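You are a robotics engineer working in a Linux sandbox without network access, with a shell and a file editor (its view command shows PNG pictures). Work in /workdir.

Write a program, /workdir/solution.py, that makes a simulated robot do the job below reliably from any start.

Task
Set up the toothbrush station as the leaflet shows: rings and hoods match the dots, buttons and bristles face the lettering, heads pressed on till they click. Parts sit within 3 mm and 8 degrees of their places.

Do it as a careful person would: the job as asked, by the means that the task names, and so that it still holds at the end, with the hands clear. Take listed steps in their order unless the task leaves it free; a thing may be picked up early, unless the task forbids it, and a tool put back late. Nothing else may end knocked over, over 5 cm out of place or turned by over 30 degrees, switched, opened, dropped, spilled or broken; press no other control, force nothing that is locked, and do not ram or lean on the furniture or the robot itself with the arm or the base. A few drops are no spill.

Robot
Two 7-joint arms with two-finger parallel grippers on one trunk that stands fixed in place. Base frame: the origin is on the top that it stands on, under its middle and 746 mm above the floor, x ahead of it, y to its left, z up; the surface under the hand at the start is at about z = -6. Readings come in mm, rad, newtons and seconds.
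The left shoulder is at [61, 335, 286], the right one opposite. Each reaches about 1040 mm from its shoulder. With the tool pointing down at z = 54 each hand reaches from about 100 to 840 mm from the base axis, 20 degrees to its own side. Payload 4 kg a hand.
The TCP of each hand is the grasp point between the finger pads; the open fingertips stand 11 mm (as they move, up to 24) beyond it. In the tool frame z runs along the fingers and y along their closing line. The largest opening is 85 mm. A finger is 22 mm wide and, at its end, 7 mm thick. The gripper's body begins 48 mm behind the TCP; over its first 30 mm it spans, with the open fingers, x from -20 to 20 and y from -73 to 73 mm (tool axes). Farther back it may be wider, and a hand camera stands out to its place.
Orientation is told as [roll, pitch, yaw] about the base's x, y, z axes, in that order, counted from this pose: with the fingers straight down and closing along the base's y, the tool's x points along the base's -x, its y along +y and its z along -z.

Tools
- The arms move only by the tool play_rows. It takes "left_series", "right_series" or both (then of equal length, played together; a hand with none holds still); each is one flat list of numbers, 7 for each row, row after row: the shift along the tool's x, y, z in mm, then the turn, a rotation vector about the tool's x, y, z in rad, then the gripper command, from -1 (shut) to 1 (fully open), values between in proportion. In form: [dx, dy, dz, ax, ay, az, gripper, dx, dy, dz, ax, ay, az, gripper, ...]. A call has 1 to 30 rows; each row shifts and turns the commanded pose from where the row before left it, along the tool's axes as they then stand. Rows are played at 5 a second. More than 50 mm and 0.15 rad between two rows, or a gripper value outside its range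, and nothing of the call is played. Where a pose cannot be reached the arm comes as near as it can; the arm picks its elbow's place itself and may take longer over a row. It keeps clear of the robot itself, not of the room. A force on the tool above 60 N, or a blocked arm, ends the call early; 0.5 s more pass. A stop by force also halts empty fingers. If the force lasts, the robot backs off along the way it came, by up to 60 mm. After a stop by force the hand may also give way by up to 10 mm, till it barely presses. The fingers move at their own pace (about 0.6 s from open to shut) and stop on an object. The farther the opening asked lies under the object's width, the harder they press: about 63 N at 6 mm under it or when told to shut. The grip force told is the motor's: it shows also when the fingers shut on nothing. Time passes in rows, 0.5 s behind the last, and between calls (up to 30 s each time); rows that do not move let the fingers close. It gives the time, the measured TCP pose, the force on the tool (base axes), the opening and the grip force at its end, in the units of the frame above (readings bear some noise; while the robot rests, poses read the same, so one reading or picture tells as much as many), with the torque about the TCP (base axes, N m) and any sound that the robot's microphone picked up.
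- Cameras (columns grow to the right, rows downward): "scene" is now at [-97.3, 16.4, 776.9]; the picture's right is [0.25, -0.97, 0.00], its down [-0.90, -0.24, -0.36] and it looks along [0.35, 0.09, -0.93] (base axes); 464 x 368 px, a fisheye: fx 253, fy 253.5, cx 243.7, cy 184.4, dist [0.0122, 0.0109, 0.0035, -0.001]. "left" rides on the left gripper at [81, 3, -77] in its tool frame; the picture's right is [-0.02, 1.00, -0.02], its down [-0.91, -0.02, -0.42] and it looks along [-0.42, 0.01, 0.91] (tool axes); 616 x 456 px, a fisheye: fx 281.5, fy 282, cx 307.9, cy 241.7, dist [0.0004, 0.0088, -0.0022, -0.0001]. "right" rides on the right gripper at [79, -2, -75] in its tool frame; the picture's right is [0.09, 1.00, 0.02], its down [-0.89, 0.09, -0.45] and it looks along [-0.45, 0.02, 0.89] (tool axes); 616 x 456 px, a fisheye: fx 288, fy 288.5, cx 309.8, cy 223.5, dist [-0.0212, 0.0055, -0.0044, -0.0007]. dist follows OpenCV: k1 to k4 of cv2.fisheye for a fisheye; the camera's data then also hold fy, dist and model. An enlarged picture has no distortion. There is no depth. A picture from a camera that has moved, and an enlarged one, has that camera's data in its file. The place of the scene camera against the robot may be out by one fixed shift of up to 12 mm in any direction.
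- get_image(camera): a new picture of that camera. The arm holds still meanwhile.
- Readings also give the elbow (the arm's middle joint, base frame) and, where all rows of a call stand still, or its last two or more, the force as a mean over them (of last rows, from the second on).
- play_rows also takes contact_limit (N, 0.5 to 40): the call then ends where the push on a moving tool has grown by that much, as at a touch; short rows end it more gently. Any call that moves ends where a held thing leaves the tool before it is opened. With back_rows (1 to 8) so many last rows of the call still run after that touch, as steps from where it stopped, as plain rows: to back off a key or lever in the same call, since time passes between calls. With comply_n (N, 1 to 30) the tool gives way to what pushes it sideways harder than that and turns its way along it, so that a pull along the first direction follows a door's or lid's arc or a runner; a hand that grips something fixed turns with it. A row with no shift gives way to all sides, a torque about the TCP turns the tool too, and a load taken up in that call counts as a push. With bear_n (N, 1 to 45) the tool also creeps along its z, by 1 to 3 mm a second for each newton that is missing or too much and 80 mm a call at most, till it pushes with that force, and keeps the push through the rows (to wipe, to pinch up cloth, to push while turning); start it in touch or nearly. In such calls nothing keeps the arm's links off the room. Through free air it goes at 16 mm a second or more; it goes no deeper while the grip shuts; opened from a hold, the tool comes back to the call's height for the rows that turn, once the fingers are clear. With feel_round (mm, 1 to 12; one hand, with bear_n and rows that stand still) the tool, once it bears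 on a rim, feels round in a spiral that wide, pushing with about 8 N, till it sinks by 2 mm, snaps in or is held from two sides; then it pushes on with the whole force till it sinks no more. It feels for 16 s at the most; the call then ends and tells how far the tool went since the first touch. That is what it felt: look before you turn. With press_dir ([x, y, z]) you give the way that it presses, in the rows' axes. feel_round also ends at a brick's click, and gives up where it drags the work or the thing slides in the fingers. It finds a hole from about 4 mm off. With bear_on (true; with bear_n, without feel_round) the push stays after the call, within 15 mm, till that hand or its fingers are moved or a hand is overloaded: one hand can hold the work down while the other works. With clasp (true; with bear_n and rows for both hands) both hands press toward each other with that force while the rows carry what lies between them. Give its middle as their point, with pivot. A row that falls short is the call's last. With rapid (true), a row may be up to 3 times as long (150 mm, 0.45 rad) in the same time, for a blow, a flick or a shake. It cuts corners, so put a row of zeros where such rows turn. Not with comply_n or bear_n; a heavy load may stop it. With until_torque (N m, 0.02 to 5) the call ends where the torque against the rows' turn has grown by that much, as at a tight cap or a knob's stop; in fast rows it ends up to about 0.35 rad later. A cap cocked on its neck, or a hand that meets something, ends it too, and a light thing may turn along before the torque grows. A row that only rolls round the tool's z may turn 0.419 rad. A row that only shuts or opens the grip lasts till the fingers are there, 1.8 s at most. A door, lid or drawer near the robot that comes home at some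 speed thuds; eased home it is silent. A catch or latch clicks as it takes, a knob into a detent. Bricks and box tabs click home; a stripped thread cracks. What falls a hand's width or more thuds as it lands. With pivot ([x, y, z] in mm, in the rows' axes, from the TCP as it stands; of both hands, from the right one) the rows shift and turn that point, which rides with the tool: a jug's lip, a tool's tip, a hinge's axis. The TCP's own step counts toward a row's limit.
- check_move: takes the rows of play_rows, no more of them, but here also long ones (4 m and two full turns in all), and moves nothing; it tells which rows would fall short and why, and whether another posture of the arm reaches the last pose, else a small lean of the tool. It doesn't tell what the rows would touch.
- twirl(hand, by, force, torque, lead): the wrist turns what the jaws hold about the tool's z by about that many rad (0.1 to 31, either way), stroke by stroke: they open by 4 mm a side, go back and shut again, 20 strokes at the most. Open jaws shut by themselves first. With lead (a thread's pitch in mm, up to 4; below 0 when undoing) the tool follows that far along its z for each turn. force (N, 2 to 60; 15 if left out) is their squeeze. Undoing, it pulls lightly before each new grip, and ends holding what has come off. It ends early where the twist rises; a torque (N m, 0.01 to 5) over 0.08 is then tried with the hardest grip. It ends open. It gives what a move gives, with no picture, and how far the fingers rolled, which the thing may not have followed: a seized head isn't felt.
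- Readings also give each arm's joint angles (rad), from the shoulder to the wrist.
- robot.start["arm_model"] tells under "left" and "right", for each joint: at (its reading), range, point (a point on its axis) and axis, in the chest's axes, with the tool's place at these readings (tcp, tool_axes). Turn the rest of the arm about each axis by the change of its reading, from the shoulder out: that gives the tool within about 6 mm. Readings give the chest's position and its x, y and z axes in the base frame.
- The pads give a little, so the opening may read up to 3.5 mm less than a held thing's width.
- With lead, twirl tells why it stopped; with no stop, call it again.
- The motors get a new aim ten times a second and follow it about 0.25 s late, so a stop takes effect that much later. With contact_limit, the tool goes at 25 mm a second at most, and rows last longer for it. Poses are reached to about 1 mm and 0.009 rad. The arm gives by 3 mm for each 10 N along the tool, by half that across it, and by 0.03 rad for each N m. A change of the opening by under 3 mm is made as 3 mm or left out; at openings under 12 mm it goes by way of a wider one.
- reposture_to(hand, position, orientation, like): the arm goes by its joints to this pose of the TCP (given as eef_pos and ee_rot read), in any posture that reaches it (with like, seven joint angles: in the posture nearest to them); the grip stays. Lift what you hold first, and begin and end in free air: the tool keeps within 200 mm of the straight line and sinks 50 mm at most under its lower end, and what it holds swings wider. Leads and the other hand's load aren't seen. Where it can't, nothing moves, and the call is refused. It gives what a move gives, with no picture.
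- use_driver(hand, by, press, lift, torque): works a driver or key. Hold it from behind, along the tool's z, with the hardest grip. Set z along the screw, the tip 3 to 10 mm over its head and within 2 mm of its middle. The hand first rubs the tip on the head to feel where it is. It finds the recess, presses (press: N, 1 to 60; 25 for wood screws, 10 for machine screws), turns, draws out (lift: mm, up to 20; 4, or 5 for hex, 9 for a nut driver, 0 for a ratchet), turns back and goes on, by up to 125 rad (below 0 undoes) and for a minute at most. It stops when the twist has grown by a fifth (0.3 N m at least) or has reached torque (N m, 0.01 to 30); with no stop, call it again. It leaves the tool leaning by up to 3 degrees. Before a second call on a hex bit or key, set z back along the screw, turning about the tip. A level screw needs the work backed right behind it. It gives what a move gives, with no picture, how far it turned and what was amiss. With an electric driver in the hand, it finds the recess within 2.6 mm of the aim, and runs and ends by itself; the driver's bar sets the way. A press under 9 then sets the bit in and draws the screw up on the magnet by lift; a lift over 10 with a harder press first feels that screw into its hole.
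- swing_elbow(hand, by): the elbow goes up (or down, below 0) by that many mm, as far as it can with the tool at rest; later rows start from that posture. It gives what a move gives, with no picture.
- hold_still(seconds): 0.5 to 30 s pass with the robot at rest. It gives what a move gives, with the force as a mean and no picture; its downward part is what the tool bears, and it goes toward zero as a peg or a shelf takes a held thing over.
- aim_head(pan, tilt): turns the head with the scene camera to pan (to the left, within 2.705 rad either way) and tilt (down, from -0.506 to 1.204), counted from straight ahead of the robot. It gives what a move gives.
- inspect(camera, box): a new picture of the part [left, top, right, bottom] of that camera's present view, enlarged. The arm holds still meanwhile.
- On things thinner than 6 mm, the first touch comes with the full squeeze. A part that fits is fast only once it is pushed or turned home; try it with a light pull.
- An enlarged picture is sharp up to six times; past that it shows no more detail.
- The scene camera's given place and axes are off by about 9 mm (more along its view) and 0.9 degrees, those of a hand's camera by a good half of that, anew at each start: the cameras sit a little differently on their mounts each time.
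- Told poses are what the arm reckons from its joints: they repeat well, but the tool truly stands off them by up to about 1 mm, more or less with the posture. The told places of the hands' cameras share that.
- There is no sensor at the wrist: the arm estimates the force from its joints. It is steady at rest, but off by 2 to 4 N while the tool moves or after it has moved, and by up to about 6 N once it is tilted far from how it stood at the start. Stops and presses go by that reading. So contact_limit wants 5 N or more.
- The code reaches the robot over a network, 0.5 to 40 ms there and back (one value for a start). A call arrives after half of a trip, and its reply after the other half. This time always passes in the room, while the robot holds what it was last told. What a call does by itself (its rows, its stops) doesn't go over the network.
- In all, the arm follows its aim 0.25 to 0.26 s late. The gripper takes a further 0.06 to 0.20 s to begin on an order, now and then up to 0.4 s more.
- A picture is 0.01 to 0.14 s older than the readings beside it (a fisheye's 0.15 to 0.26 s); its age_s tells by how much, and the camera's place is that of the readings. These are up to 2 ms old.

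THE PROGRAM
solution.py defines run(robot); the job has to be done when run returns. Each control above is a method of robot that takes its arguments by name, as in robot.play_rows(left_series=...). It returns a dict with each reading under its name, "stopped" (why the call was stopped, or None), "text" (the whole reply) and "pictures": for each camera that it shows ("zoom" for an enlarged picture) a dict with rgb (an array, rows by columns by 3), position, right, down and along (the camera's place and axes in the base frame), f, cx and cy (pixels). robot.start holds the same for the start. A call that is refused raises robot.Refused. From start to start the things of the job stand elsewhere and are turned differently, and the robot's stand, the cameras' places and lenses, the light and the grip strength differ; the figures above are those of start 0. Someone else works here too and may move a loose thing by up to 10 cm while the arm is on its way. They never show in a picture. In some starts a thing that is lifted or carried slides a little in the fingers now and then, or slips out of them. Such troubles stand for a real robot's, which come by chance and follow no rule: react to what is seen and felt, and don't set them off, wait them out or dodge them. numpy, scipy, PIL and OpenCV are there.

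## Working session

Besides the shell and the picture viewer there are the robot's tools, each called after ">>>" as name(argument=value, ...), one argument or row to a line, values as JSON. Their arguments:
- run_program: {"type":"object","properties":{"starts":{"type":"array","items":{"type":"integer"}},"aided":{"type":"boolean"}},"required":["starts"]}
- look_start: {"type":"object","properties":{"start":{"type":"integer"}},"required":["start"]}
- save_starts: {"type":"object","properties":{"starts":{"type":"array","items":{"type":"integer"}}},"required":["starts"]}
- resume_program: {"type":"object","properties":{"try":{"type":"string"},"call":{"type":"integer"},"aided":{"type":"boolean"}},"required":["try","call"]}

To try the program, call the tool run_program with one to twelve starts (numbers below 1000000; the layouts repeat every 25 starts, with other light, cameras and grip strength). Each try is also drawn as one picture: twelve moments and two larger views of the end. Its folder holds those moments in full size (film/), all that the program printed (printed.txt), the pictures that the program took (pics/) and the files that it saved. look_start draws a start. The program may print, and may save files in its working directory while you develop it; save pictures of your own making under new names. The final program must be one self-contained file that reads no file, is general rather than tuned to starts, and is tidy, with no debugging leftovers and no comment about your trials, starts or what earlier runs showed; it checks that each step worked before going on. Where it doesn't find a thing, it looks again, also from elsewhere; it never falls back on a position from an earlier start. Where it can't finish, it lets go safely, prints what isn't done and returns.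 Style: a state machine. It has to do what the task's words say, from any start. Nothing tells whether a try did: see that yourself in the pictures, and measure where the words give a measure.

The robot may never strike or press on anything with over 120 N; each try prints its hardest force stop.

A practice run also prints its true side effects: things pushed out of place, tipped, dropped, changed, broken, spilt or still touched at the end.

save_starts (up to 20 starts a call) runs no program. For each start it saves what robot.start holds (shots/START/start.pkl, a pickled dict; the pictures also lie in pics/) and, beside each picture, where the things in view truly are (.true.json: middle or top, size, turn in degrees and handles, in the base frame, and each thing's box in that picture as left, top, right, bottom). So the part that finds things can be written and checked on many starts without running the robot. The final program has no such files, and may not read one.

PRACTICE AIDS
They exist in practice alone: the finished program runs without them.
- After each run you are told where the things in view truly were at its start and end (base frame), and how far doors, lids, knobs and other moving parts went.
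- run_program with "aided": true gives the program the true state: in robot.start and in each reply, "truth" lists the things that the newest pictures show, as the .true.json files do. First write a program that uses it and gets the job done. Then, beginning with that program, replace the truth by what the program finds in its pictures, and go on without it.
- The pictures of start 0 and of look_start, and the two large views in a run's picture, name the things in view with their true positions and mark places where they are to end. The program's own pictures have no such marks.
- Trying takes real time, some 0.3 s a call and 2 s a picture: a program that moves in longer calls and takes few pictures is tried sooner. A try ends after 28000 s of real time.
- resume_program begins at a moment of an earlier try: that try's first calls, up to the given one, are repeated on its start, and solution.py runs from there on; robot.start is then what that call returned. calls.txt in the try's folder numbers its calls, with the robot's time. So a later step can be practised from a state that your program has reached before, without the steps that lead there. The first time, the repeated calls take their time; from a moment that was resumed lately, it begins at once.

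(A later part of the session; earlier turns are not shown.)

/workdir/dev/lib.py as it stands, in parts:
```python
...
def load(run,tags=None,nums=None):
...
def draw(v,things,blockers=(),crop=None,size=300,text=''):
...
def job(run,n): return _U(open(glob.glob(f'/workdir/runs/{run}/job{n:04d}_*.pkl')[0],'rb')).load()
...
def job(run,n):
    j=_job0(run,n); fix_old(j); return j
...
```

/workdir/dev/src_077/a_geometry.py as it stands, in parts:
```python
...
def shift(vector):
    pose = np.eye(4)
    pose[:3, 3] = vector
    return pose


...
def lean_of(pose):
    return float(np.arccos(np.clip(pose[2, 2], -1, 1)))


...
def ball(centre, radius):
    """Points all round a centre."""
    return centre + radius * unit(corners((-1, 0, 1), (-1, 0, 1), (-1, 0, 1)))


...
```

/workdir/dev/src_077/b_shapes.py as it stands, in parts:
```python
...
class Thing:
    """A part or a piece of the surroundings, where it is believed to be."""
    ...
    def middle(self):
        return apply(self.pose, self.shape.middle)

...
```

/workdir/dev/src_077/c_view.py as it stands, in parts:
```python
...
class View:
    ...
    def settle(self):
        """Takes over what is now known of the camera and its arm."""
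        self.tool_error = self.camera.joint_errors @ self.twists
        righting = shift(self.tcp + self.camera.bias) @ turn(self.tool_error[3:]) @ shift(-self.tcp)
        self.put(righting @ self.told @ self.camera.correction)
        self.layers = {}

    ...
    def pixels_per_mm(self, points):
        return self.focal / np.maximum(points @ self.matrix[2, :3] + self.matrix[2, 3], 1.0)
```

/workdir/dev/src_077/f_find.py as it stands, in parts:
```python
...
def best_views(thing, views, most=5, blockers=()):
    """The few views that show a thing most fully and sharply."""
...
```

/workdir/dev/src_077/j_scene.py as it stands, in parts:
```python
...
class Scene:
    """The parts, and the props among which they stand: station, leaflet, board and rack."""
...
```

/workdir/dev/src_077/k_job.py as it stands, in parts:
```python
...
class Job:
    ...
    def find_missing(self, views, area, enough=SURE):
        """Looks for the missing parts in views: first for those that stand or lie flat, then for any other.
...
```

```bash
cd /workdir && ls runs | tail -2; R=$(ls runs | tail -1); grep -E '^(==|!!| = .*(yellow|blue ring)| \* (track|aim|insert).*yellow)' runs/$R/log.txt | grep -E 'yellow|!!|blue ring' | cut -c1-190 | head -40
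```

```text
078_start318
079_start313
 = yellow hood (313.1 -281.7 4.9 | -81.1° lean 89.8°)   TRUTH-err [146.5  44.2  -5.1] -22.1° tilt 0
 = blue ring (222.6 -330.2 5.2 | -14.5° lean 90.0°)   TRUTH-err [ 0.7 -1.1 -0.8] -0.0° tilt 90
 = yellow ring (153.3 -328.9 7.6 | 124.2° lean 115.2°)   TRUTH-err [-156.7  -43.7   -0.2] -0.0° tilt 44
== #533 blue ring DETOUR !! right cost 36.7 tilt 0.79 0.79 w 20.4 37 grasp [17.04 -1.16 -5.05] (222.6 -330.2 5.2 | -14.5° lean 90.0°) cpu 24.6
!! approach -> SEARCH #540 blue ring ['blue ring']
!! found blue ring (224.7 -321.8 5.2 | 165.1° lean 90.0°)   TRUTH-err [ 0.6 -0.9 -0.8] -0.0° tilt 90
== #556 blue ring  right cost 23.5 tilt 0.78 0.80 w 20.4 37 grasp [-16.27  -0.77  24.28] (224.7 -321.8 5.2 | 165.1° lean 90.0°) cpu 0.1
== #577 yellow ring DETOUR !! right cost 16.0 tilt 0.89 0.24 w 20.4 28 grasp [ 13.32   0.16 -18.88] (153.3 -328.9 7.6 | 124.2° lean 115.2°) cpu 23.7
 * track yellow ring False [0. 0. 0.] 0.0° [0.46 0.9 ]  TRUTH-err [-156.7  -43.7   -0.2] -0.0° tilt 44
 * track yellow ring False [0. 0. 0.] 0.0° [0.4  0.79]  TRUTH-err [-156.7  -43.7   -0.2] -0.0° tilt 44
!! approach -> SEARCH #583 yellow ring ['yellow ring']
!! found yellow ring (153.8 -328.4 8.3 | 20.6° lean 120.0°)   TRUTH-err [-156.4  -43.5    0.2] -0.0° tilt 44
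== #599 yellow ring DETOUR !! right cost 14.7 tilt 0.80 0.24 w 20.4 27 grasp [  6.89   0.03 -18.88] (153.8 -328.4 8.3 | 20.6° lean 120.0°) cpu 21.6
 * track yellow ring False [0. 0. 0.] 0.0° [0.4  0.69]  TRUTH-err [-156.4  -43.5    0.2] -0.0° tilt 44
 * track yellow ring True [-0.11  0.11  0.07] -2.4° [0.53 0.85]  TRUTH-err [-156.4  -43.3    0.3] -0.0° tilt 44
 * aim yellow ring foot [0. 0. 0.] rot [0. 0. 0.] [0.52 0.45]  TRUTH-err [ 181.9 -117.8   43. ] 0.0° tilt 44 goal [0. 0. 0.]
 * insert yellow ring [-0.81  0.11  6.44] RELEASE clicks 0
 * track yellow ring True [ 0.44  0.11 -0.01] -0.0° [0.64 0.93]  TRUTH-err [ 182.4 -117.9   -6.7] 0.0° tilt 44
== #616 yellow ring DETOUR !! right cost 33.3 tilt 0.79 0.79 w 20.4 34 grasp [ 16.18   0.77 -15.97] (490.4 -399.9 3.5 | 150.0° lean 180.0°) cpu 22.3
 * track yellow ring False [0. 0. 0.] 0.0° [0.39 0.89]  TRUTH-err [ 182.4 -117.9   -6.7] 0.0° tilt 44
 * track yellow ring False [0. 0. 0.] 0.0° [0.43 0.89]  TRUTH-err [ 182.4 -117.9   -6.7] 0.0° tilt 44
!! approach -> SEARCH #623 yellow ring ['yellow ring']
!! found yellow ring (500.7 -405.8 5.4 | 58.7° lean 90.0°)   TRUTH-err [ 189.1 -121.6   -0.6] 0.0° tilt 44
== #653 yellow ring DETOUR !! right cost 28.8 tilt 0.01 0.01 w 8.4 22 grasp [  9.77 -12.92   4.19] (500.7 -405.8 5.4 | 58.7° lean 90.0°) cpu 21.4
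 * track yellow ring True [ 0.14 -1.69 -0.  ] 0.7° [0.61 0.86]  TRUTH-err [ 189.2 -123.4   -0.6] 0.0° tilt 44
 * track yellow ring True [-0.45 -0.93  0.04] -0.3° [0.66 0.95]  TRUTH-err [ 188.8 -124.3   -0.6] 0.0° tilt 44
!! grasp -> SEARCH #660 yellow ring ['yellow ring']
!! found yellow ring (500.3 -405.9 11.7 | -89.7° lean 136.7°)   TRUTH-err [ 189.7 -122.6    2.6] 0.0° tilt 44
== #691 yellow ring DETOUR !! right cost 31.0 tilt 0.07 0.79 w 20.4 35 grasp [16.19  0.68 -8.12] (500.3 -405.9 11.7 | -89.7° lean 136.7°) cpu 21.6
 * track yellow ring False [0. 0. 0.] 0.0° [0.47 0.79]  TRUTH-err [ 189.7 -122.6    2.6] 0.0° tilt 44
 * track yellow ring True [-2.74  1.41  0.01] -8.9° [0.55 0.84]  TRUTH-err [ 187.2 -120.8    2.6] -0.0° tilt 44
 * aim yellow ring foot [ 0.39  0.04 -0.2 ] rot [-0.    0.41  0.08] [0.62 0.18]  TRUTH-err [ 182.1 -118.6   48.4] -0.0° tilt 44 goal [0. 0. 0.]
 * insert yellow ring [0.51 0.67 4.55] RELEASE clicks 0
 * track yellow ring True [ 1.35  8.68 -0.05] -6.1° [0.79 0.95]  TRUTH-err [ 183.8 -109.3   -0.8] 0.0° tilt 44
== #711 yellow ring  left cost 20.8 tilt 0.78 0.80 w 20.4 37 grasp [16.27  0.77 24.28] (491.8 -395.5 5.2 | -179.7° lean 90.0°) cpu 0.2
 * track yellow ring True [-1.25 -4.79  0.01] 6.8° [0.58 0.87]  TRUTH-err [ 182.1 -114.1   -0.8] -0.0° tilt 44
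 * track yellow ring True [0.54 0.46 0.05] 0.5° [0.5  0.94]  TRUTH-err [ 182.5 -113.7   -0.8] -0.0° tilt 44
 * aim yellow ring foot [ 1.03 -0.91 -0.11] rot [ 0.6   1.51 -0.7 ] [0.63 0.39]  TRUTH-err [ 62.8 417.7 175.1] 0.0° tilt 44 goal [-0.61  1.08 -0.05]
 * insert yellow ring [-0.02 -0.53  6.46] RELEASE clicks 0
 * track yellow ring False [0. 0. 0.] 0.0° [0.3  0.78]  TRUTH-err [ 62.5 420.2 126.5] 0.0° tilt 44
```

```bash
cd /workdir && sed -n 130,280p src/j_scene.py
```

```text
                self.props["board"] = Thing("board", scale, standing((*(self.area[0] + step * np.array(centre)), self.table), yaw))

    def find_rack(self, handle, views):
        """Finds the rack round a handle that stands in it.

        If it has turned about that handle, so have the others; if it stands elsewhere, they have to be found anew."""
        foot, old = handle.pose[:3, 3], self.rack_of(handle)
        model = Thing("rack", self.station.scale, np.eye(4))
        sockets = [apply(inverse(old.pose), foot)] if old else model.point(RACK_SOCKETS[:2])
        yaws = yaw_of(old.pose) + np.arange(-1, 1, 0.05) if old else np.arange(0, 2 * np.pi, 0.05)
        guesses = [model.at(at_height(standing(foot, yaw) @ shift(-socket), self.table)) for socket in sockets for yaw in yaws]
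        views = best_views(handle, views, 6, self.robot)
        standouts = np.array([contrast(guess, views, np.zeros((1, 3)), 4)[0] for guess in guesses])
        if standouts.max() > 0.25:
            rack = fit(guesses[standouts.argmax()], views, (2, 2, 0, 0, 0, 0.03), self.blockers(handle, old) + handle.solids())
            for part in [part for part in self.parts if part is not handle and self.rack_of(part)]:
                if old:
                    part.pose = rack.pose @ inverse(old.pose) @ part.pose
                else:
                    self.parts.remove(part)
            self.props["rack"] = rack

    def floors(self, model, area):
        """Where a part may rest: (height, area, test of a place) for the table and the top of each prop."""
        tops = {kind: Prism(prop.points()) for kind, prop in self.props.items()}
        yield self.table, area, lambda place: all(top.beside(place) > -8 for top in tops.values())
        if model.kind == "handle" and lean_of(model.pose) < 0.1:
            yield self.table + RACK_SOCKETS[0, 2] * model.scale, area, lambda place: tops["station"].beside(place) > 0
        for kind in tops.keys() - {"leaflet"}:
            within = np.clip(area_round(self.props[kind].points(), 25), *area)
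            if np.ptp(within, axis=0).min() > 20:
                yield tops[kind].top, within, lambda place, top=tops[kind]: top.beside(place) < 10

    def flat_guesses(self, model, count, views, area, sides):
        """Where a part may lie on one of these sides."""
        for side in sides:
            model = resting(model, side)
            period = 2 * np.pi / (SYMMETRY[model.kind] if side[2] else 1)
            for z, within, bears in self.floors(model, area):
                things = (model.at(shift(place + Z * z) @ model.pose) for place in blobs(model, views, within, z) if bears(place))
                for thing in itertools.islice(itertools.filterfalse(self.taken, things), count + 6):
                    thing, standout = close_in(thing, best_views(thing, views, 5, self.robot), self.blockers(thing), period)
                    if standout > 0.15:
                        yield thing

    def leaning_guesses(self, model, views):
        """How a handle may lean in each of the rack's sockets."""
        rack, angles = self.props.get("rack"), np.linspace(-0.28, 0.28, 15)
        for socket in RACK_SOCKETS if rack and model.kind == "handle" else ():
            pivot = standing(rack.point(socket) + Z * 10, yaw_of(rack.pose))
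            guesses = [model.at(pivot @ turn(lean) @ shift(Z * -9)) for lean in corners(angles, angles, [0])]
            near = best_views(model.at(pivot), views, 5, self.robot)
            yield max(guesses, key=lambda guess: contrast(guess, near, np.zeros((1, 3)), 3)[0])

    def appraise(self, thing, views, spread):
        """A guess fitted to the views, and how well they bear it out. Each earlier miss at its place counts against it."""
        views, blockers = best_views(thing, views, 5, self.robot), self.blockers(thing)
        thing = fit(thing, views, spread, blockers, reach=2 * spread[2] + 1.5)
        edges, standout = agreement(thing, views, blockers)[0], contrast(thing, views, np.zeros((1, 3)), 1.2, blockers)[0]
        if thing.kind == "tray":
            standout *= 0.7 + 0.1 * thing.pose[2, 2]
        return Rated(edges + standout / 2 - 0.1 * max(self.misses_at(thing) - 1, 0), thing)

    def rate(self, guesses, views, spread):
        """Appraises guesses. The best one, if it leaves doubt, is nudged about for a better fit."""
        rated = [self.appraise(guess, views, spread) for guess in guesses if not self.taken(guess)]
        for nudge in SCATTER[1:, :6] * spread if rated else ():
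            rating, thing = max(rated, key=lambda entry: entry.rating)
            if 0.4 < rating < 1:
                change = shift(thing.middle + nudge[:3] * thing.shape.radius / 25) @ turn(nudge[3:] / 3) @ shift(-thing.middle)
                rated.append(self.appraise(thing.at(change @ thing.pose), views, spread))
        return rated

    def misses_at(self, thing):
        return sum(norm(thing.middle - spot) < 12 for spot in self.vacated)

    def adopt(self, rated, count, least, views):
        """Adds up to count of the best rated things to the parts, and returns them."""
        found = []
        for rating, thing in sorted(rated, key=lambda entry: -entry.rating):
            if len(found) < count and rating > least and not self.taken(thing):
                thing.pose = oriented(thing, best_views(thing, views, 10, self.robot), self.blockers(thing)).pose
                found.append(thing)
                self.parts.append(thing)
        return found

    def leads(self, rated):
        """The best of the rated things, at two places at most, that are worth a closer look."""
        things = []
        for rating, thing in sorted(rated, key=lambda entry: -entry.rating):
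            if rating > 0.5 and all(norm(thing.middle - other.middle) > 80 for other in things) and not self.taken(thing):
                things.append(thing)
        return things[:2]

    def free_poses(self, part, sides):
        """Poses of a part resting on these sides, at a few places on the table with room round them."""
        plane = grid(np.arange(150, 500, 20), np.arange(-460, 400, 20), self.table)
        room = np.min([-self.top.beside(plane) - 50]
                      + [prism.beside(plane) - min(prism.top, 300) / 6 for prism in self.prisms(part)], 0)
        rests = [resting(part, side).pose for side in sides]
        return [standing(plane[index], yaw) @ rest for index in peaks(room, 5, 25, 5) for rest in rests
                for yaw in np.arange(0, 6.2 / (SYMMETRY[part.kind] if abs(rest[2, 2]) > 0.9 else 1), np.pi / 6)]

    def taken(self, thing):
        """Whether a thing's place is off the table, or filled by a known part, a prop or the robot."""
        solids = self.robot + [solid for part in self.parts for solid in part.solids()]
        return (self.top.beside(thing.middle) > -20 or any(norm(part.middle - thing.middle) < 13 for part in self.parts)
                or self.relief(thing.middle[None], self.props.get("leaflet"), *self.parts)[0] > thing.middle[2]
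                or any(solid.holds(thing.middle, 3) for solid in solids))

    def rack_of(self, part):
        """The rack, if this part stands in it."""
        rack = self.props.get("rack")
        return rack if rack and Prism(rack.points()).gap(part.point([(0, 0, 5)])) < 0 else None

    def rack_rose(self, views, handle, rise):
        """Whether views show that the rack came along with a handle that was raised so far."""
        rack, foot = self.props["rack"], handle.pose[:3, 3]
        ends = rack.point([(-112, 0, 0), (112, 0, 0)])
        hinge = ends[norm(ends - foot).argmax()]
        tipped = shift(hinge) @ turn(np.cross(foot - hinge, Z) * rise / norm(foot - hinge) ** 2) @ shift(-hinge)
        blockers = self.blockers(rack) + [solid for view in views for solid in view.screens]
        guesses = [close_in(rack.at(change @ rack.pose), views, blockers)[0] for change in (np.eye(4), tipped, shift(Z * rise))]
        seen = best_fit([rack, *guesses], views, (2, 2, 1, 0.02, 0.01, 0.03), blockers, shift(foot))
        return (apply(seen.pose @ inverse(rack.pose), foot) - foot)[2] > rise / 2

    def in_sight(self, thing, view):
        """The share of a thing's contour that other things leave open to a view."""
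        return len(contour(thing, view, self.blockers(thing)).points) / (len(contour(thing, view).points) + 1)

    def track(self, thing, views, spread):
        """Fits a thing anew if the last view that can show it has it about there. Returns False if it hasn't."""
        views = [view for view in views if self.in_sight(thing, view) > 0.3]
        if not views:
            return True
        blockers = self.blockers(thing)
        found = best_fit([thing, close_in(thing, views, blockers)[0]], views, spread, blockers)
        edges, paint = agreement(found, views[-1:], blockers)
        there = edges > (0.5 if paint > 0.15 else 0.8)
        if there:
            thing.pose = found.pose
        return there

    def gone(self, thing, view):
        """Whether a view shows a thing's place clearly, and empty."""
        if view.shows(thing.points()).mean() < 0.9 or self.in_sight(thing, view) < 0.7:
            return False
        blockers = self.blockers(thing)
        edges, paint = agreement(fit(thing, [view], ON_SUPPORT, blockers), [view], blockers)
        return edges + paint / 2 < 0.35
```

```bash
cd /workdir && sed -n 1,160p src/f_find.py; grep -E '^>>|^ = ' runs/079_start313/log.txt | head -8; grep 'look #' runs/079_start313/log.txt | awk '{print $2,$3}' | awk '$2=="FIND"' | tr '\n' ' '; ls runs/079_start313 | grep job | head -2
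```

```text
# ---------------------------------------------------------------- finding things

# The sides, other than the foot, on which a part can lie.
SIDES = {"timer": (X,), "beaker": (X, Z), "ring": (X,), "tray": (X, Y, Z), "hood": (X, Y, Z),
         "handle": (X, -X, Y, -Y), "head": (X, -X, Y, -Y)}

# The faces round a head's brush: x and y on each, where it looks, and how much a band there speaks for the pose.
HEAD_FACES = (((-3.2, 0, 3.2), [-12], -Y, 1), ((-3, 0, 3), [3.1], Y, -1),
              ([4.5], (-5, -8, -11), X, 1), ([-4.5], (-5, -8, -11), -X, 1),
              ([5.7], (-1, 1.5), X, -0.5), ([-5.7], (-1, 1.5), -X, -0.5))


def resting(thing, down):
    """The thing lying on that side, with its middle above the origin."""
    planes = ConvexHull(thing.shape.points - thing.shape.middle).equations
    face = planes[(planes[:, :3] @ down / -planes[:, 3]).argmax()]
    roll = unit(np.cross(face[:3], -Z) + 1e-6 * X) * np.arccos(np.clip(-face[2], -1, 1))
    return thing.at(shift(Z * -face[3]) @ turn(roll) @ shift(-thing.shape.middle))


def spun(thing, angle):
    """The thing turned about the upright line through its middle."""
    return thing.at(standing(thing.middle, angle) @ shift(-thing.middle) @ thing.pose)


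def coverage(paint, views, area, step, heights):
    """A map of an area (two corners), indexed [y, x]: the share of the views that show a paint at these heights."""
    cells = tuple(int(count) + 1 for count in (area[1] - area[0]) / step)
    sums = np.zeros((2, *cells[::-1]), np.float32)
    for view, z in itertools.product(views, heights):
        plane = np.array([[step, 0, area[0][0]], [0, step, area[0][1]], [0, 0, z], [0, 0, 1]])
        for total, layer in zip(sums, (paint, "clear")):
            total += cv2.warpPerspective(view.layer(layer), view.matrix @ plane, cells,
                                         flags=cv2.INTER_NEAREST | cv2.WARP_INVERSE_MAP)
    return sums[0] / (sums[1] + 75 * len(heights))


def blobs(thing, views, area, z):
    """Places in an area at which all views show about as much of the paint as this thing has."""
    points = np.vstack([solid.points for solid in thing.solids() if solid.paint == thing.shape.solids[0].paint])
    size = np.sqrt(ConvexHull(points[:, :2]).volume / np.pi)
    step = max(size / 8, 2.5)
    low, height = z + points[:, 2].min(), np.ptp(points[:, 2])
    levels = np.array((0.2, 0.5, 0.8) if height > 2.5 * size else (0.6,))
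    votes = coverage(thing.paint, views, area, step, low + levels * height) ** 2
    score = cv2.GaussianBlur(votes, (0, 0), 0.6 * size / step) - cv2.GaussianBlur(votes, (0, 0), 1.6 * size / step)
    return [np.r_[area[0] + step * np.array(index[::-1]), 0] for index in peaks(score, int(size / step), 0.006, 30)]


def best_views(thing, views, most=5, blockers=()):
    """The few views that show a thing most fully and sharply."""
    points = thing.points()[::len(thing.shape.points) // 24 + 1]
    worth = []
    for view in views:
        seen = view.shows(points)
        for solid in blockers if seen.any() else ():
            seen &= ~solid.hides(points, view.eye)
        worth.append(seen.mean() ** 2 * view.pixels_per_mm(thing.middle))
    return [views[index] for index in np.argsort(worth)[::-1][:most] if worth[index] > 0.02]


def contrast(thing, views, shifts, depth, blockers=()):
    """For each shift of a thing, how much more of its paint lies inside its contour than outside."""
    total, weight = np.zeros(len(shifts)), 6.0
    wall = 12 * (thing.kind == "tray")  # its outside may look as black as its inside
    for view in views:
        edge = contour(thing, view, blockers)
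        some = np.flatnonzero(edge.painted)[::edge.painted.sum() // 48 + 1]
        pixels = view.project(edge.points[some] + shifts[:, None])
        zoom = view.pixels_per_mm(edge.points[some])[:, None]
        across = edge.normals[some] * np.maximum(depth * zoom, 1.5)
        beyond = pixels + 1.3 * across + edge.normals[some] * zoom * wall
        inside, outside = view.share(thing.paint, np.stack([pixels - across, beyond]))
        seen = view.share("clear", beyond)
        total += ((inside - outside) * seen).sum(1)
        weight = weight + seen.sum(1)
    return total / weight


def close_in(thing, views, blockers=(), period=0.0):
    """The thing shifted and turned on its support to where it stands out most, and how much it does."""
    radius = norm((thing.points() - thing.middle)[:, :2]).max()
    step = max(radius / 10, 1.5)
    angles = np.linspace(0, period, int(period * radius / step / 2) + 1, endpoint=False) if period > 1 else [0]
    growths = [0]
    for count in (4, 2, 2, 2):
        span = np.arange(-count, count + 1) * step
        shifts = grid(span, span, 0).reshape(-1, 3)
        options = [spun(thing, angle).grown(growth) for angle in angles for growth in growths]
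        scores = np.array([contrast(option, views, shifts, max(step, 1.2), blockers) for option in options])
        which, where = np.unravel_index(scores.argmax(), scores.shape)
        thing = options[which].at(shift(shifts[where]) @ options[which].pose)
        if scores.max() < 0.15 or step < 1:
            break
        changes = np.array([0, -1, 1]) * step / radius
        angles, growths = changes if period > 1 else [0], changes / 2 if thing.kind == "leaflet" else [0]
        step /= 2
    return thing, scores.max()


def paint_cloud(thing, views, area, step, height, relief):
    """The relief of an area, and a block of cells [z, y, x] on it: how many views show a thing's paint there."""
    paints = {"white": ("white", "bright"), "black": ("black", "dark")}.get(thing.paint, [thing.paint])
    xs, ys = (low + step * np.arange(int((high - low) / step) + 1) for low, high in area.T)
    ground = relief(grid(xs, ys, 0))
    return ground, np.array([np.mean([coverage(paint, views, area, step, [z]) for paint in paints], 0) ** 3 * (z > ground)
                             for z in ground.min() + np.arange(0, height, step)])


def probes_of(thing, count, random):
    """Points of a thing's frame: so many within its painted bulk, and as many just outside it."""
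    bulk = [solid for solid in thing.shape.solids if thing.kind != "handle" or solid.paint == "white"]
    points = random.uniform(thing.shape.points.min(0) - 7, thing.shape.points.max(0) + 7, (100 * count, 3))
    bore = 7.4 * thing.scale if thing.kind == "ring" else -np.inf
    core, near, far = (np.any([solid.holds(points, margin) for solid in bulk], 0) & (norm(points[:, :2]) > bore - margin)
                       for margin in (-0.5, 2, 7))
    return np.array([points[core][:count], points[far & ~near][:count]])


def tumbled(thing, views, place, relief):
    """Guesses near a place, turned any way and let down on the relief, that best fill the thing's paint in the views."""
    radius, random = thing.shape.radius, np.random.default_rng(0)
    step, area = max(radius / 30, 1.5), area_round(place[None], 2 * radius + 20)
    ground, cloud = paint_cloud(thing, views, area, step, 2 * radius + 40, relief)
    probes = probes_of(thing, 60, random)
    centre = probes[0].mean(0)
    skin = np.vstack([solid.skin(radius / 5) for solid in thing.shape.solids])

    def cells(points, turns, spots):
        points = spots[:, None] + (points.reshape(-1, 3) - centre) @ turns.inv().as_matrix()
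        indices = (points - (*area[0], ground.min()))[..., ::-1] / step + 0.5
        return points[..., 2].T, tuple(np.clip(indices, 0, np.array(cloud.shape) - 1).astype(int).T)

    for _ in range(5):
        turns = Rotation.from_quat(random.normal(size=(600, 4)))
        spots = place + random.normal(size=(600, 3)) * (radius / 3 + 8)
        for scatter in 0.5 * 0.75 ** np.arange(12):
            heights, indices = cells(skin, turns, spots)
            spots[:, 2] += (ground[indices[1:]] - heights).max(0)
            inside, outside = cloud[cells(probes, turns, spots)[1]].reshape(*probes.shape[:2], -1).mean(1)
            kept = np.repeat(np.argsort(0.6 * outside - inside + 0.002 * spots[:, 2])[:10], 20)
            best = shift(spots[kept[0]]) @ turn(turns[kept[0]].as_rotvec())
            turns = Rotation.from_rotvec(random.normal(size=(len(kept), 3)) * scatter) * turns[kept]
            spots = spots[kept] + random.normal(size=(len(kept), 3)) * scatter * radius / 3
        yield from (thing.at(best @ turn(Y * flip) @ shift(-centre)) for flip in (0, np.pi))


def strays(thing, views, area, relief):
    """Guesses of where in an area a thing has come to lie or lean, whichever way."""
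    step = 4.0
    ground, cloud = paint_cloud(thing, views, area, step, 70, relief)
    score = cv2.GaussianBlur(cloud.max(0), (0, 0), 1.2) - cv2.GaussianBlur(cloud.max(0), (0, 0), 6)
    for index in peaks(score, int(thing.shape.radius / step / 1.5), 0.03, 6):
        place = np.r_[area[0] + step * np.array(index[::-1]), ground[index]]
        yield from tumbled(thing, best_views(thing.at(shift(place)), views, 6), place, relief)


def aligned(view, thing, spread, blockers=()):
    """A view moved so that it shows a thing just where that is known to be."""
    return view.moved(thing.pose @ inverse(fit(thing, [view], spread, blockers).pose))
>> LOCATE #0
 = located (321.8 117.4 -2.9 | -108.4° lean 0.0°) 0.9276014469827246 ['left', 'right']
>> PREPARE #8
>> SURVEY #13
>> CALIBRATE #94
>> FIND #123
 = leaflet (465.3 126.5 -4.9 | -106.9° lean 0.0°) 1.05 
 = board (246.1 -200.8 -4.9 | 73.5° lean 0.0°) [1.01 1.01 1.  ] 
#129 FIND #133 FIND #1132 FIND #1136 FIND #1140 FIND #1144 FIND #1231 FIND #1235 FIND #1239 FIND #1243 FIND #1333 FIND #1337 FIND #1341 FIND #1345 FIND #1438 FIND #1442 FIND #1446 FIND #1450 FIND #1456 FIND #1460 FIND #1464 FIND #1468 FIND #1558 FIND #1562 FIND #1566 FIND #1570 FIND #1576 FIND #1580 FIND #1584 FIND #1588 FIND job0133_APPROACH.pkl
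job0148_INSERT.pkl
```

```bash
cd /workdir/dev && sed -n 140,170p ../src/e_fit.py; sed -n 211,245p ../src/f_find.py; grep -n "^ANY_WAY\|^ON_SUPPORT\|^NEARBY" ../src/*.py | cut -d: -f3-; cat > u1.py <<'EOF'
from lib import *
def first_job(run):
    f=sorted(glob.glob(f'/workdir/runs/{run}/job*'))[0]; return job(run,int(f.split('job')[-1][:4]))
def survey_views(run,j):
    V=load(run,tags=['SURVEY','CALIBRATE'],nums=range(0,175))
    for v in V: v.camera=[a for a in j.arms if a.name==v.camera.name][0].camera; v.settle()
    return V
if __name__=='__main__':
    run='079_start313'; j=first_job(run); V=survey_views(run,j); j.scene.parts=[]; j.scene.props.pop('rack')
    _a=Scene.adopt
    def ad(s,rated,count,least,views):
        if rated and rated[0].thing.colour: print(rated[0].thing,least,[(round(float(r),2),t.middle.round(),round(np.degrees(lean_of(t.pose)))) for r,t in sorted(rated,key=lambda e:-e.rating)[:4]])
        return _a(s,rated,count,least,views)
    Scene.adopt=ad
    j.find_missing(V,j.scene.area)
    ims=[]
    for spot in ((153,-328,10),(308,-282,6)):
        t=Thing('hood',.93,shift(spot)@shift(Z*-13),'yellow')
        ims.append(np.hstack([draw(v,[],crop=ball(np.array(spot,float),35),size=200,text='%d %.1f'%(v.number,v.pixels_per_mm(t.middle))) for v in best_views(t,V,5,j.scene.robot)]))
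    w=max(i.shape[1] for i in ims)
    cv2.imwrite('/workdir/pics/a.png',np.vstack([np.pad(i,((0,0),(0,w-i.shape[1]),(0,0))) for i in ims])[...,::-1])
EOF
python u1.py | sed 's/array//g'
```

```text
            break
        guesses = error + np.pad(guesses, ((0, 0), (0, 2 * len(views))))
        error = descend(guesses, *(np.concatenate(column) for column in zip(*columns)), width / 4)
    return moved()


def agreement(thing, views, blockers=()):
    """The shares of a thing's visible contour that lie on edges and that have its paint inside."""
    hits, paints = [], []
    for view in views:
        edge = contour(thing, view, blockers)
        if len(edge.points) < 6:
            continue
        offsets, strength = edges_near(view, edge, 1.5)
        blur = blur_of(view, edge)
        hits += list((np.minimum(1.5 * strength, 1) * np.exp(-0.25 * (offsets / blur[:, None]) ** 2)).max(1))
        depth = (blur + 0.7) * view.pixels_per_mm(edge.points)
        if thing.paint in (*HUES, *GREYS):
            inside = view.project(edge.points) - edge.normals * depth[:, None]
            paints += list(view.share(thing.paint, inside)[edge.painted])
    return sum(hits) / (len(hits) + 3), sum(paints) / (len(paints) + 3)


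def best_fit(guesses, views, spread, blockers=(), frame=None):
    """Fits each guess. Returns the one that the views bear out best with least change, the first if in doubt."""
    found = [fit(guess, views, spread, blockers, frame) for guess in guesses]
    scores = np.array([agreement(thing, views, blockers) for thing in found]) @ (1, 0.3)
    scores -= [0.02 * norm(thing.middle - guess.middle) for thing, guess in zip(found, guesses)]
    scores[0] += 0.04
    return found[scores.argmax()]

def rolls(head):
    """Turns of a lying head about its own axis, also with the brush kept as high as it rests."""
    brush = np.vstack([solid.points for solid in head.shape.solids[2:]])
    up, middle = head.pose[2, :3], shift(head.shape.middle)
    for roll in (turn(Z * angle) for angle in np.arange(8) * np.pi / 4):
        rise = (brush @ up).min() - (apply(roll, brush) @ up).min()
        yield from (inverse(middle) @ turn(np.cross(Z, up) * pitch) @ roll @ middle for pitch in (0, rise / 72))


def oriented(thing, views, blockers=()):
    """Of the ways round that give about the same contour, the one that the views bear out."""
    if thing.kind == "handle":
        twists = [turn(Z * angle) for angle in np.arange(12) * np.pi / 6]
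        views = [aligned(view, thing, (1.5, 1.5, 1, 0, 0, 0), blockers) for view in views]
    elif thing.kind == "hood":
        twists = [turn(X * flip) @ turn(Z * angle) for flip in (0, np.pi) for angle in (0, QUARTER)]
    elif thing.kind == "head" and lean_of(thing.pose) < 0.3:
        twists = [standing(Y * y, angle) @ shift(Y * -y) for y in (-2.6, 2) for angle in np.arange(6) * np.pi / 3]
    elif thing.kind == "head":
        twists = rolls(thing)
    elif thing.kind == "tray" and lean_of(thing.pose) > 0.5:
        twists = [turn(X * QUARTER * quarters) for quarters in range(4)]
    else:
        return thing
    middle = shift(thing.shape.middle)
    options = []
    for twist in twists:
        option = thing.at(thing.pose @ middle @ twist @ inverse(middle))
        option.pose = shift(Z * (thing.bottom - option.bottom)) @ option.pose
        options.append(fit(option, views, ON_SUPPORT, blockers))
    evidence = {"handle": shade, "hood": shade, "head": banding}.get(thing.kind, lambda *_: 0)
    return max(options, key=lambda option: 4 * agreement(option, views, blockers)[0] + 0.1 * (option is options[0])
               + evidence(option, views, blockers))
ON_SUPPORT = (2, 2, 0.3, 0, 0, 0.2)
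NEARBY = (2, 2, 0.3, 0.004, 0.004, 0.15)
ANY_WAY = (2, 2, 2, 0.08, 0.08, 0.1)
blue hood 0.75 [(1.12, ([ 130., -201.,    9.]), 0), (0.89, ([ 130., -201.,    9.]), 180), (0.66, ([ 132., -203.,    5.]), 90), (0.6, ([ 226., -320.,    9.]), 0)]
green hood 0.75 [(1.11, ([ 331., -345.,    9.]), 0), (0.93, ([ 331., -344.,    9.]), 180), (0.7, ([ 329., -347.,    5.]), 90), (0.69, ([ 335., -343.,    4.]), 90)]
yellow hood 0.75 [(0.8, ([ 300., -285.,    5.]), 90), (0.79, ([ 300., -284.,    5.]), 90), (0.79, ([ 300., -285.,    5.]), 90), (0.79, ([ 300., -286.,    5.]), 90)]
red hood 0.75 [(1.15, ([287., -81.,   9.]), 0), (0.97, ([287., -81.,   9.]), 180), (0.7, ([286., -84.,   5.]), 90), (0.69, ([284., -85.,   4.]), 90)]
blue ring 0.75 [(0.62, ([ 224., -325.,   -1.]), 0), (0.62, ([ 224., -325.,   -1.]), 0), (0.62, ([ 224., -325.,   -0.]), 0), (0.62, ([ 224., -325.,   -1.]), 0)]
green ring 0.75 [(1.24, ([ 308., -428.,   -1.]), 0), (0.28, ([329., 104.,  32.]), 0)]
yellow ring 0.75 [(0.67, ([ 151., -327.,    0.]), 0), (0.67, ([ 152., -327.,    0.]), 0), (0.66, ([ 151., -327.,   -0.]), 0), (0.66, ([ 151., -327.,   -0.]), 0)]
red ring 0.75 [(1.27, ([148., -81.,  -1.]), 0), (0.28, ([358., 194.,  32.]), 0)]
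blue ring 0.95 [(1.09, ([ 224., -326.,    5.]), 90), (0.62, ([ 224., -325.,   -1.]), 0), (0.62, ([ 224., -325.,   -1.]), 0), (0.62, ([ 224., -325.,   -0.]), 0)]
yellow ring 0.95 [(0.79, ([ 154., -330.,    5.]), 90), (0.79, ([ 154., -331.,    5.]), 90), (0.78, ([ 154., -331.,    5.]), 90), (0.78, ([ 154., -331.,    5.]), 90)]
yellow ring 0.95 [(0.82, ([ 152., -327.,    6.]), 64), (0.81, ([ 153., -327.,    4.]), 67), (0.81, ([ 152., -327.,    5.]), 64), (0.81, ([ 152., -326.,    5.]), 64)]
```

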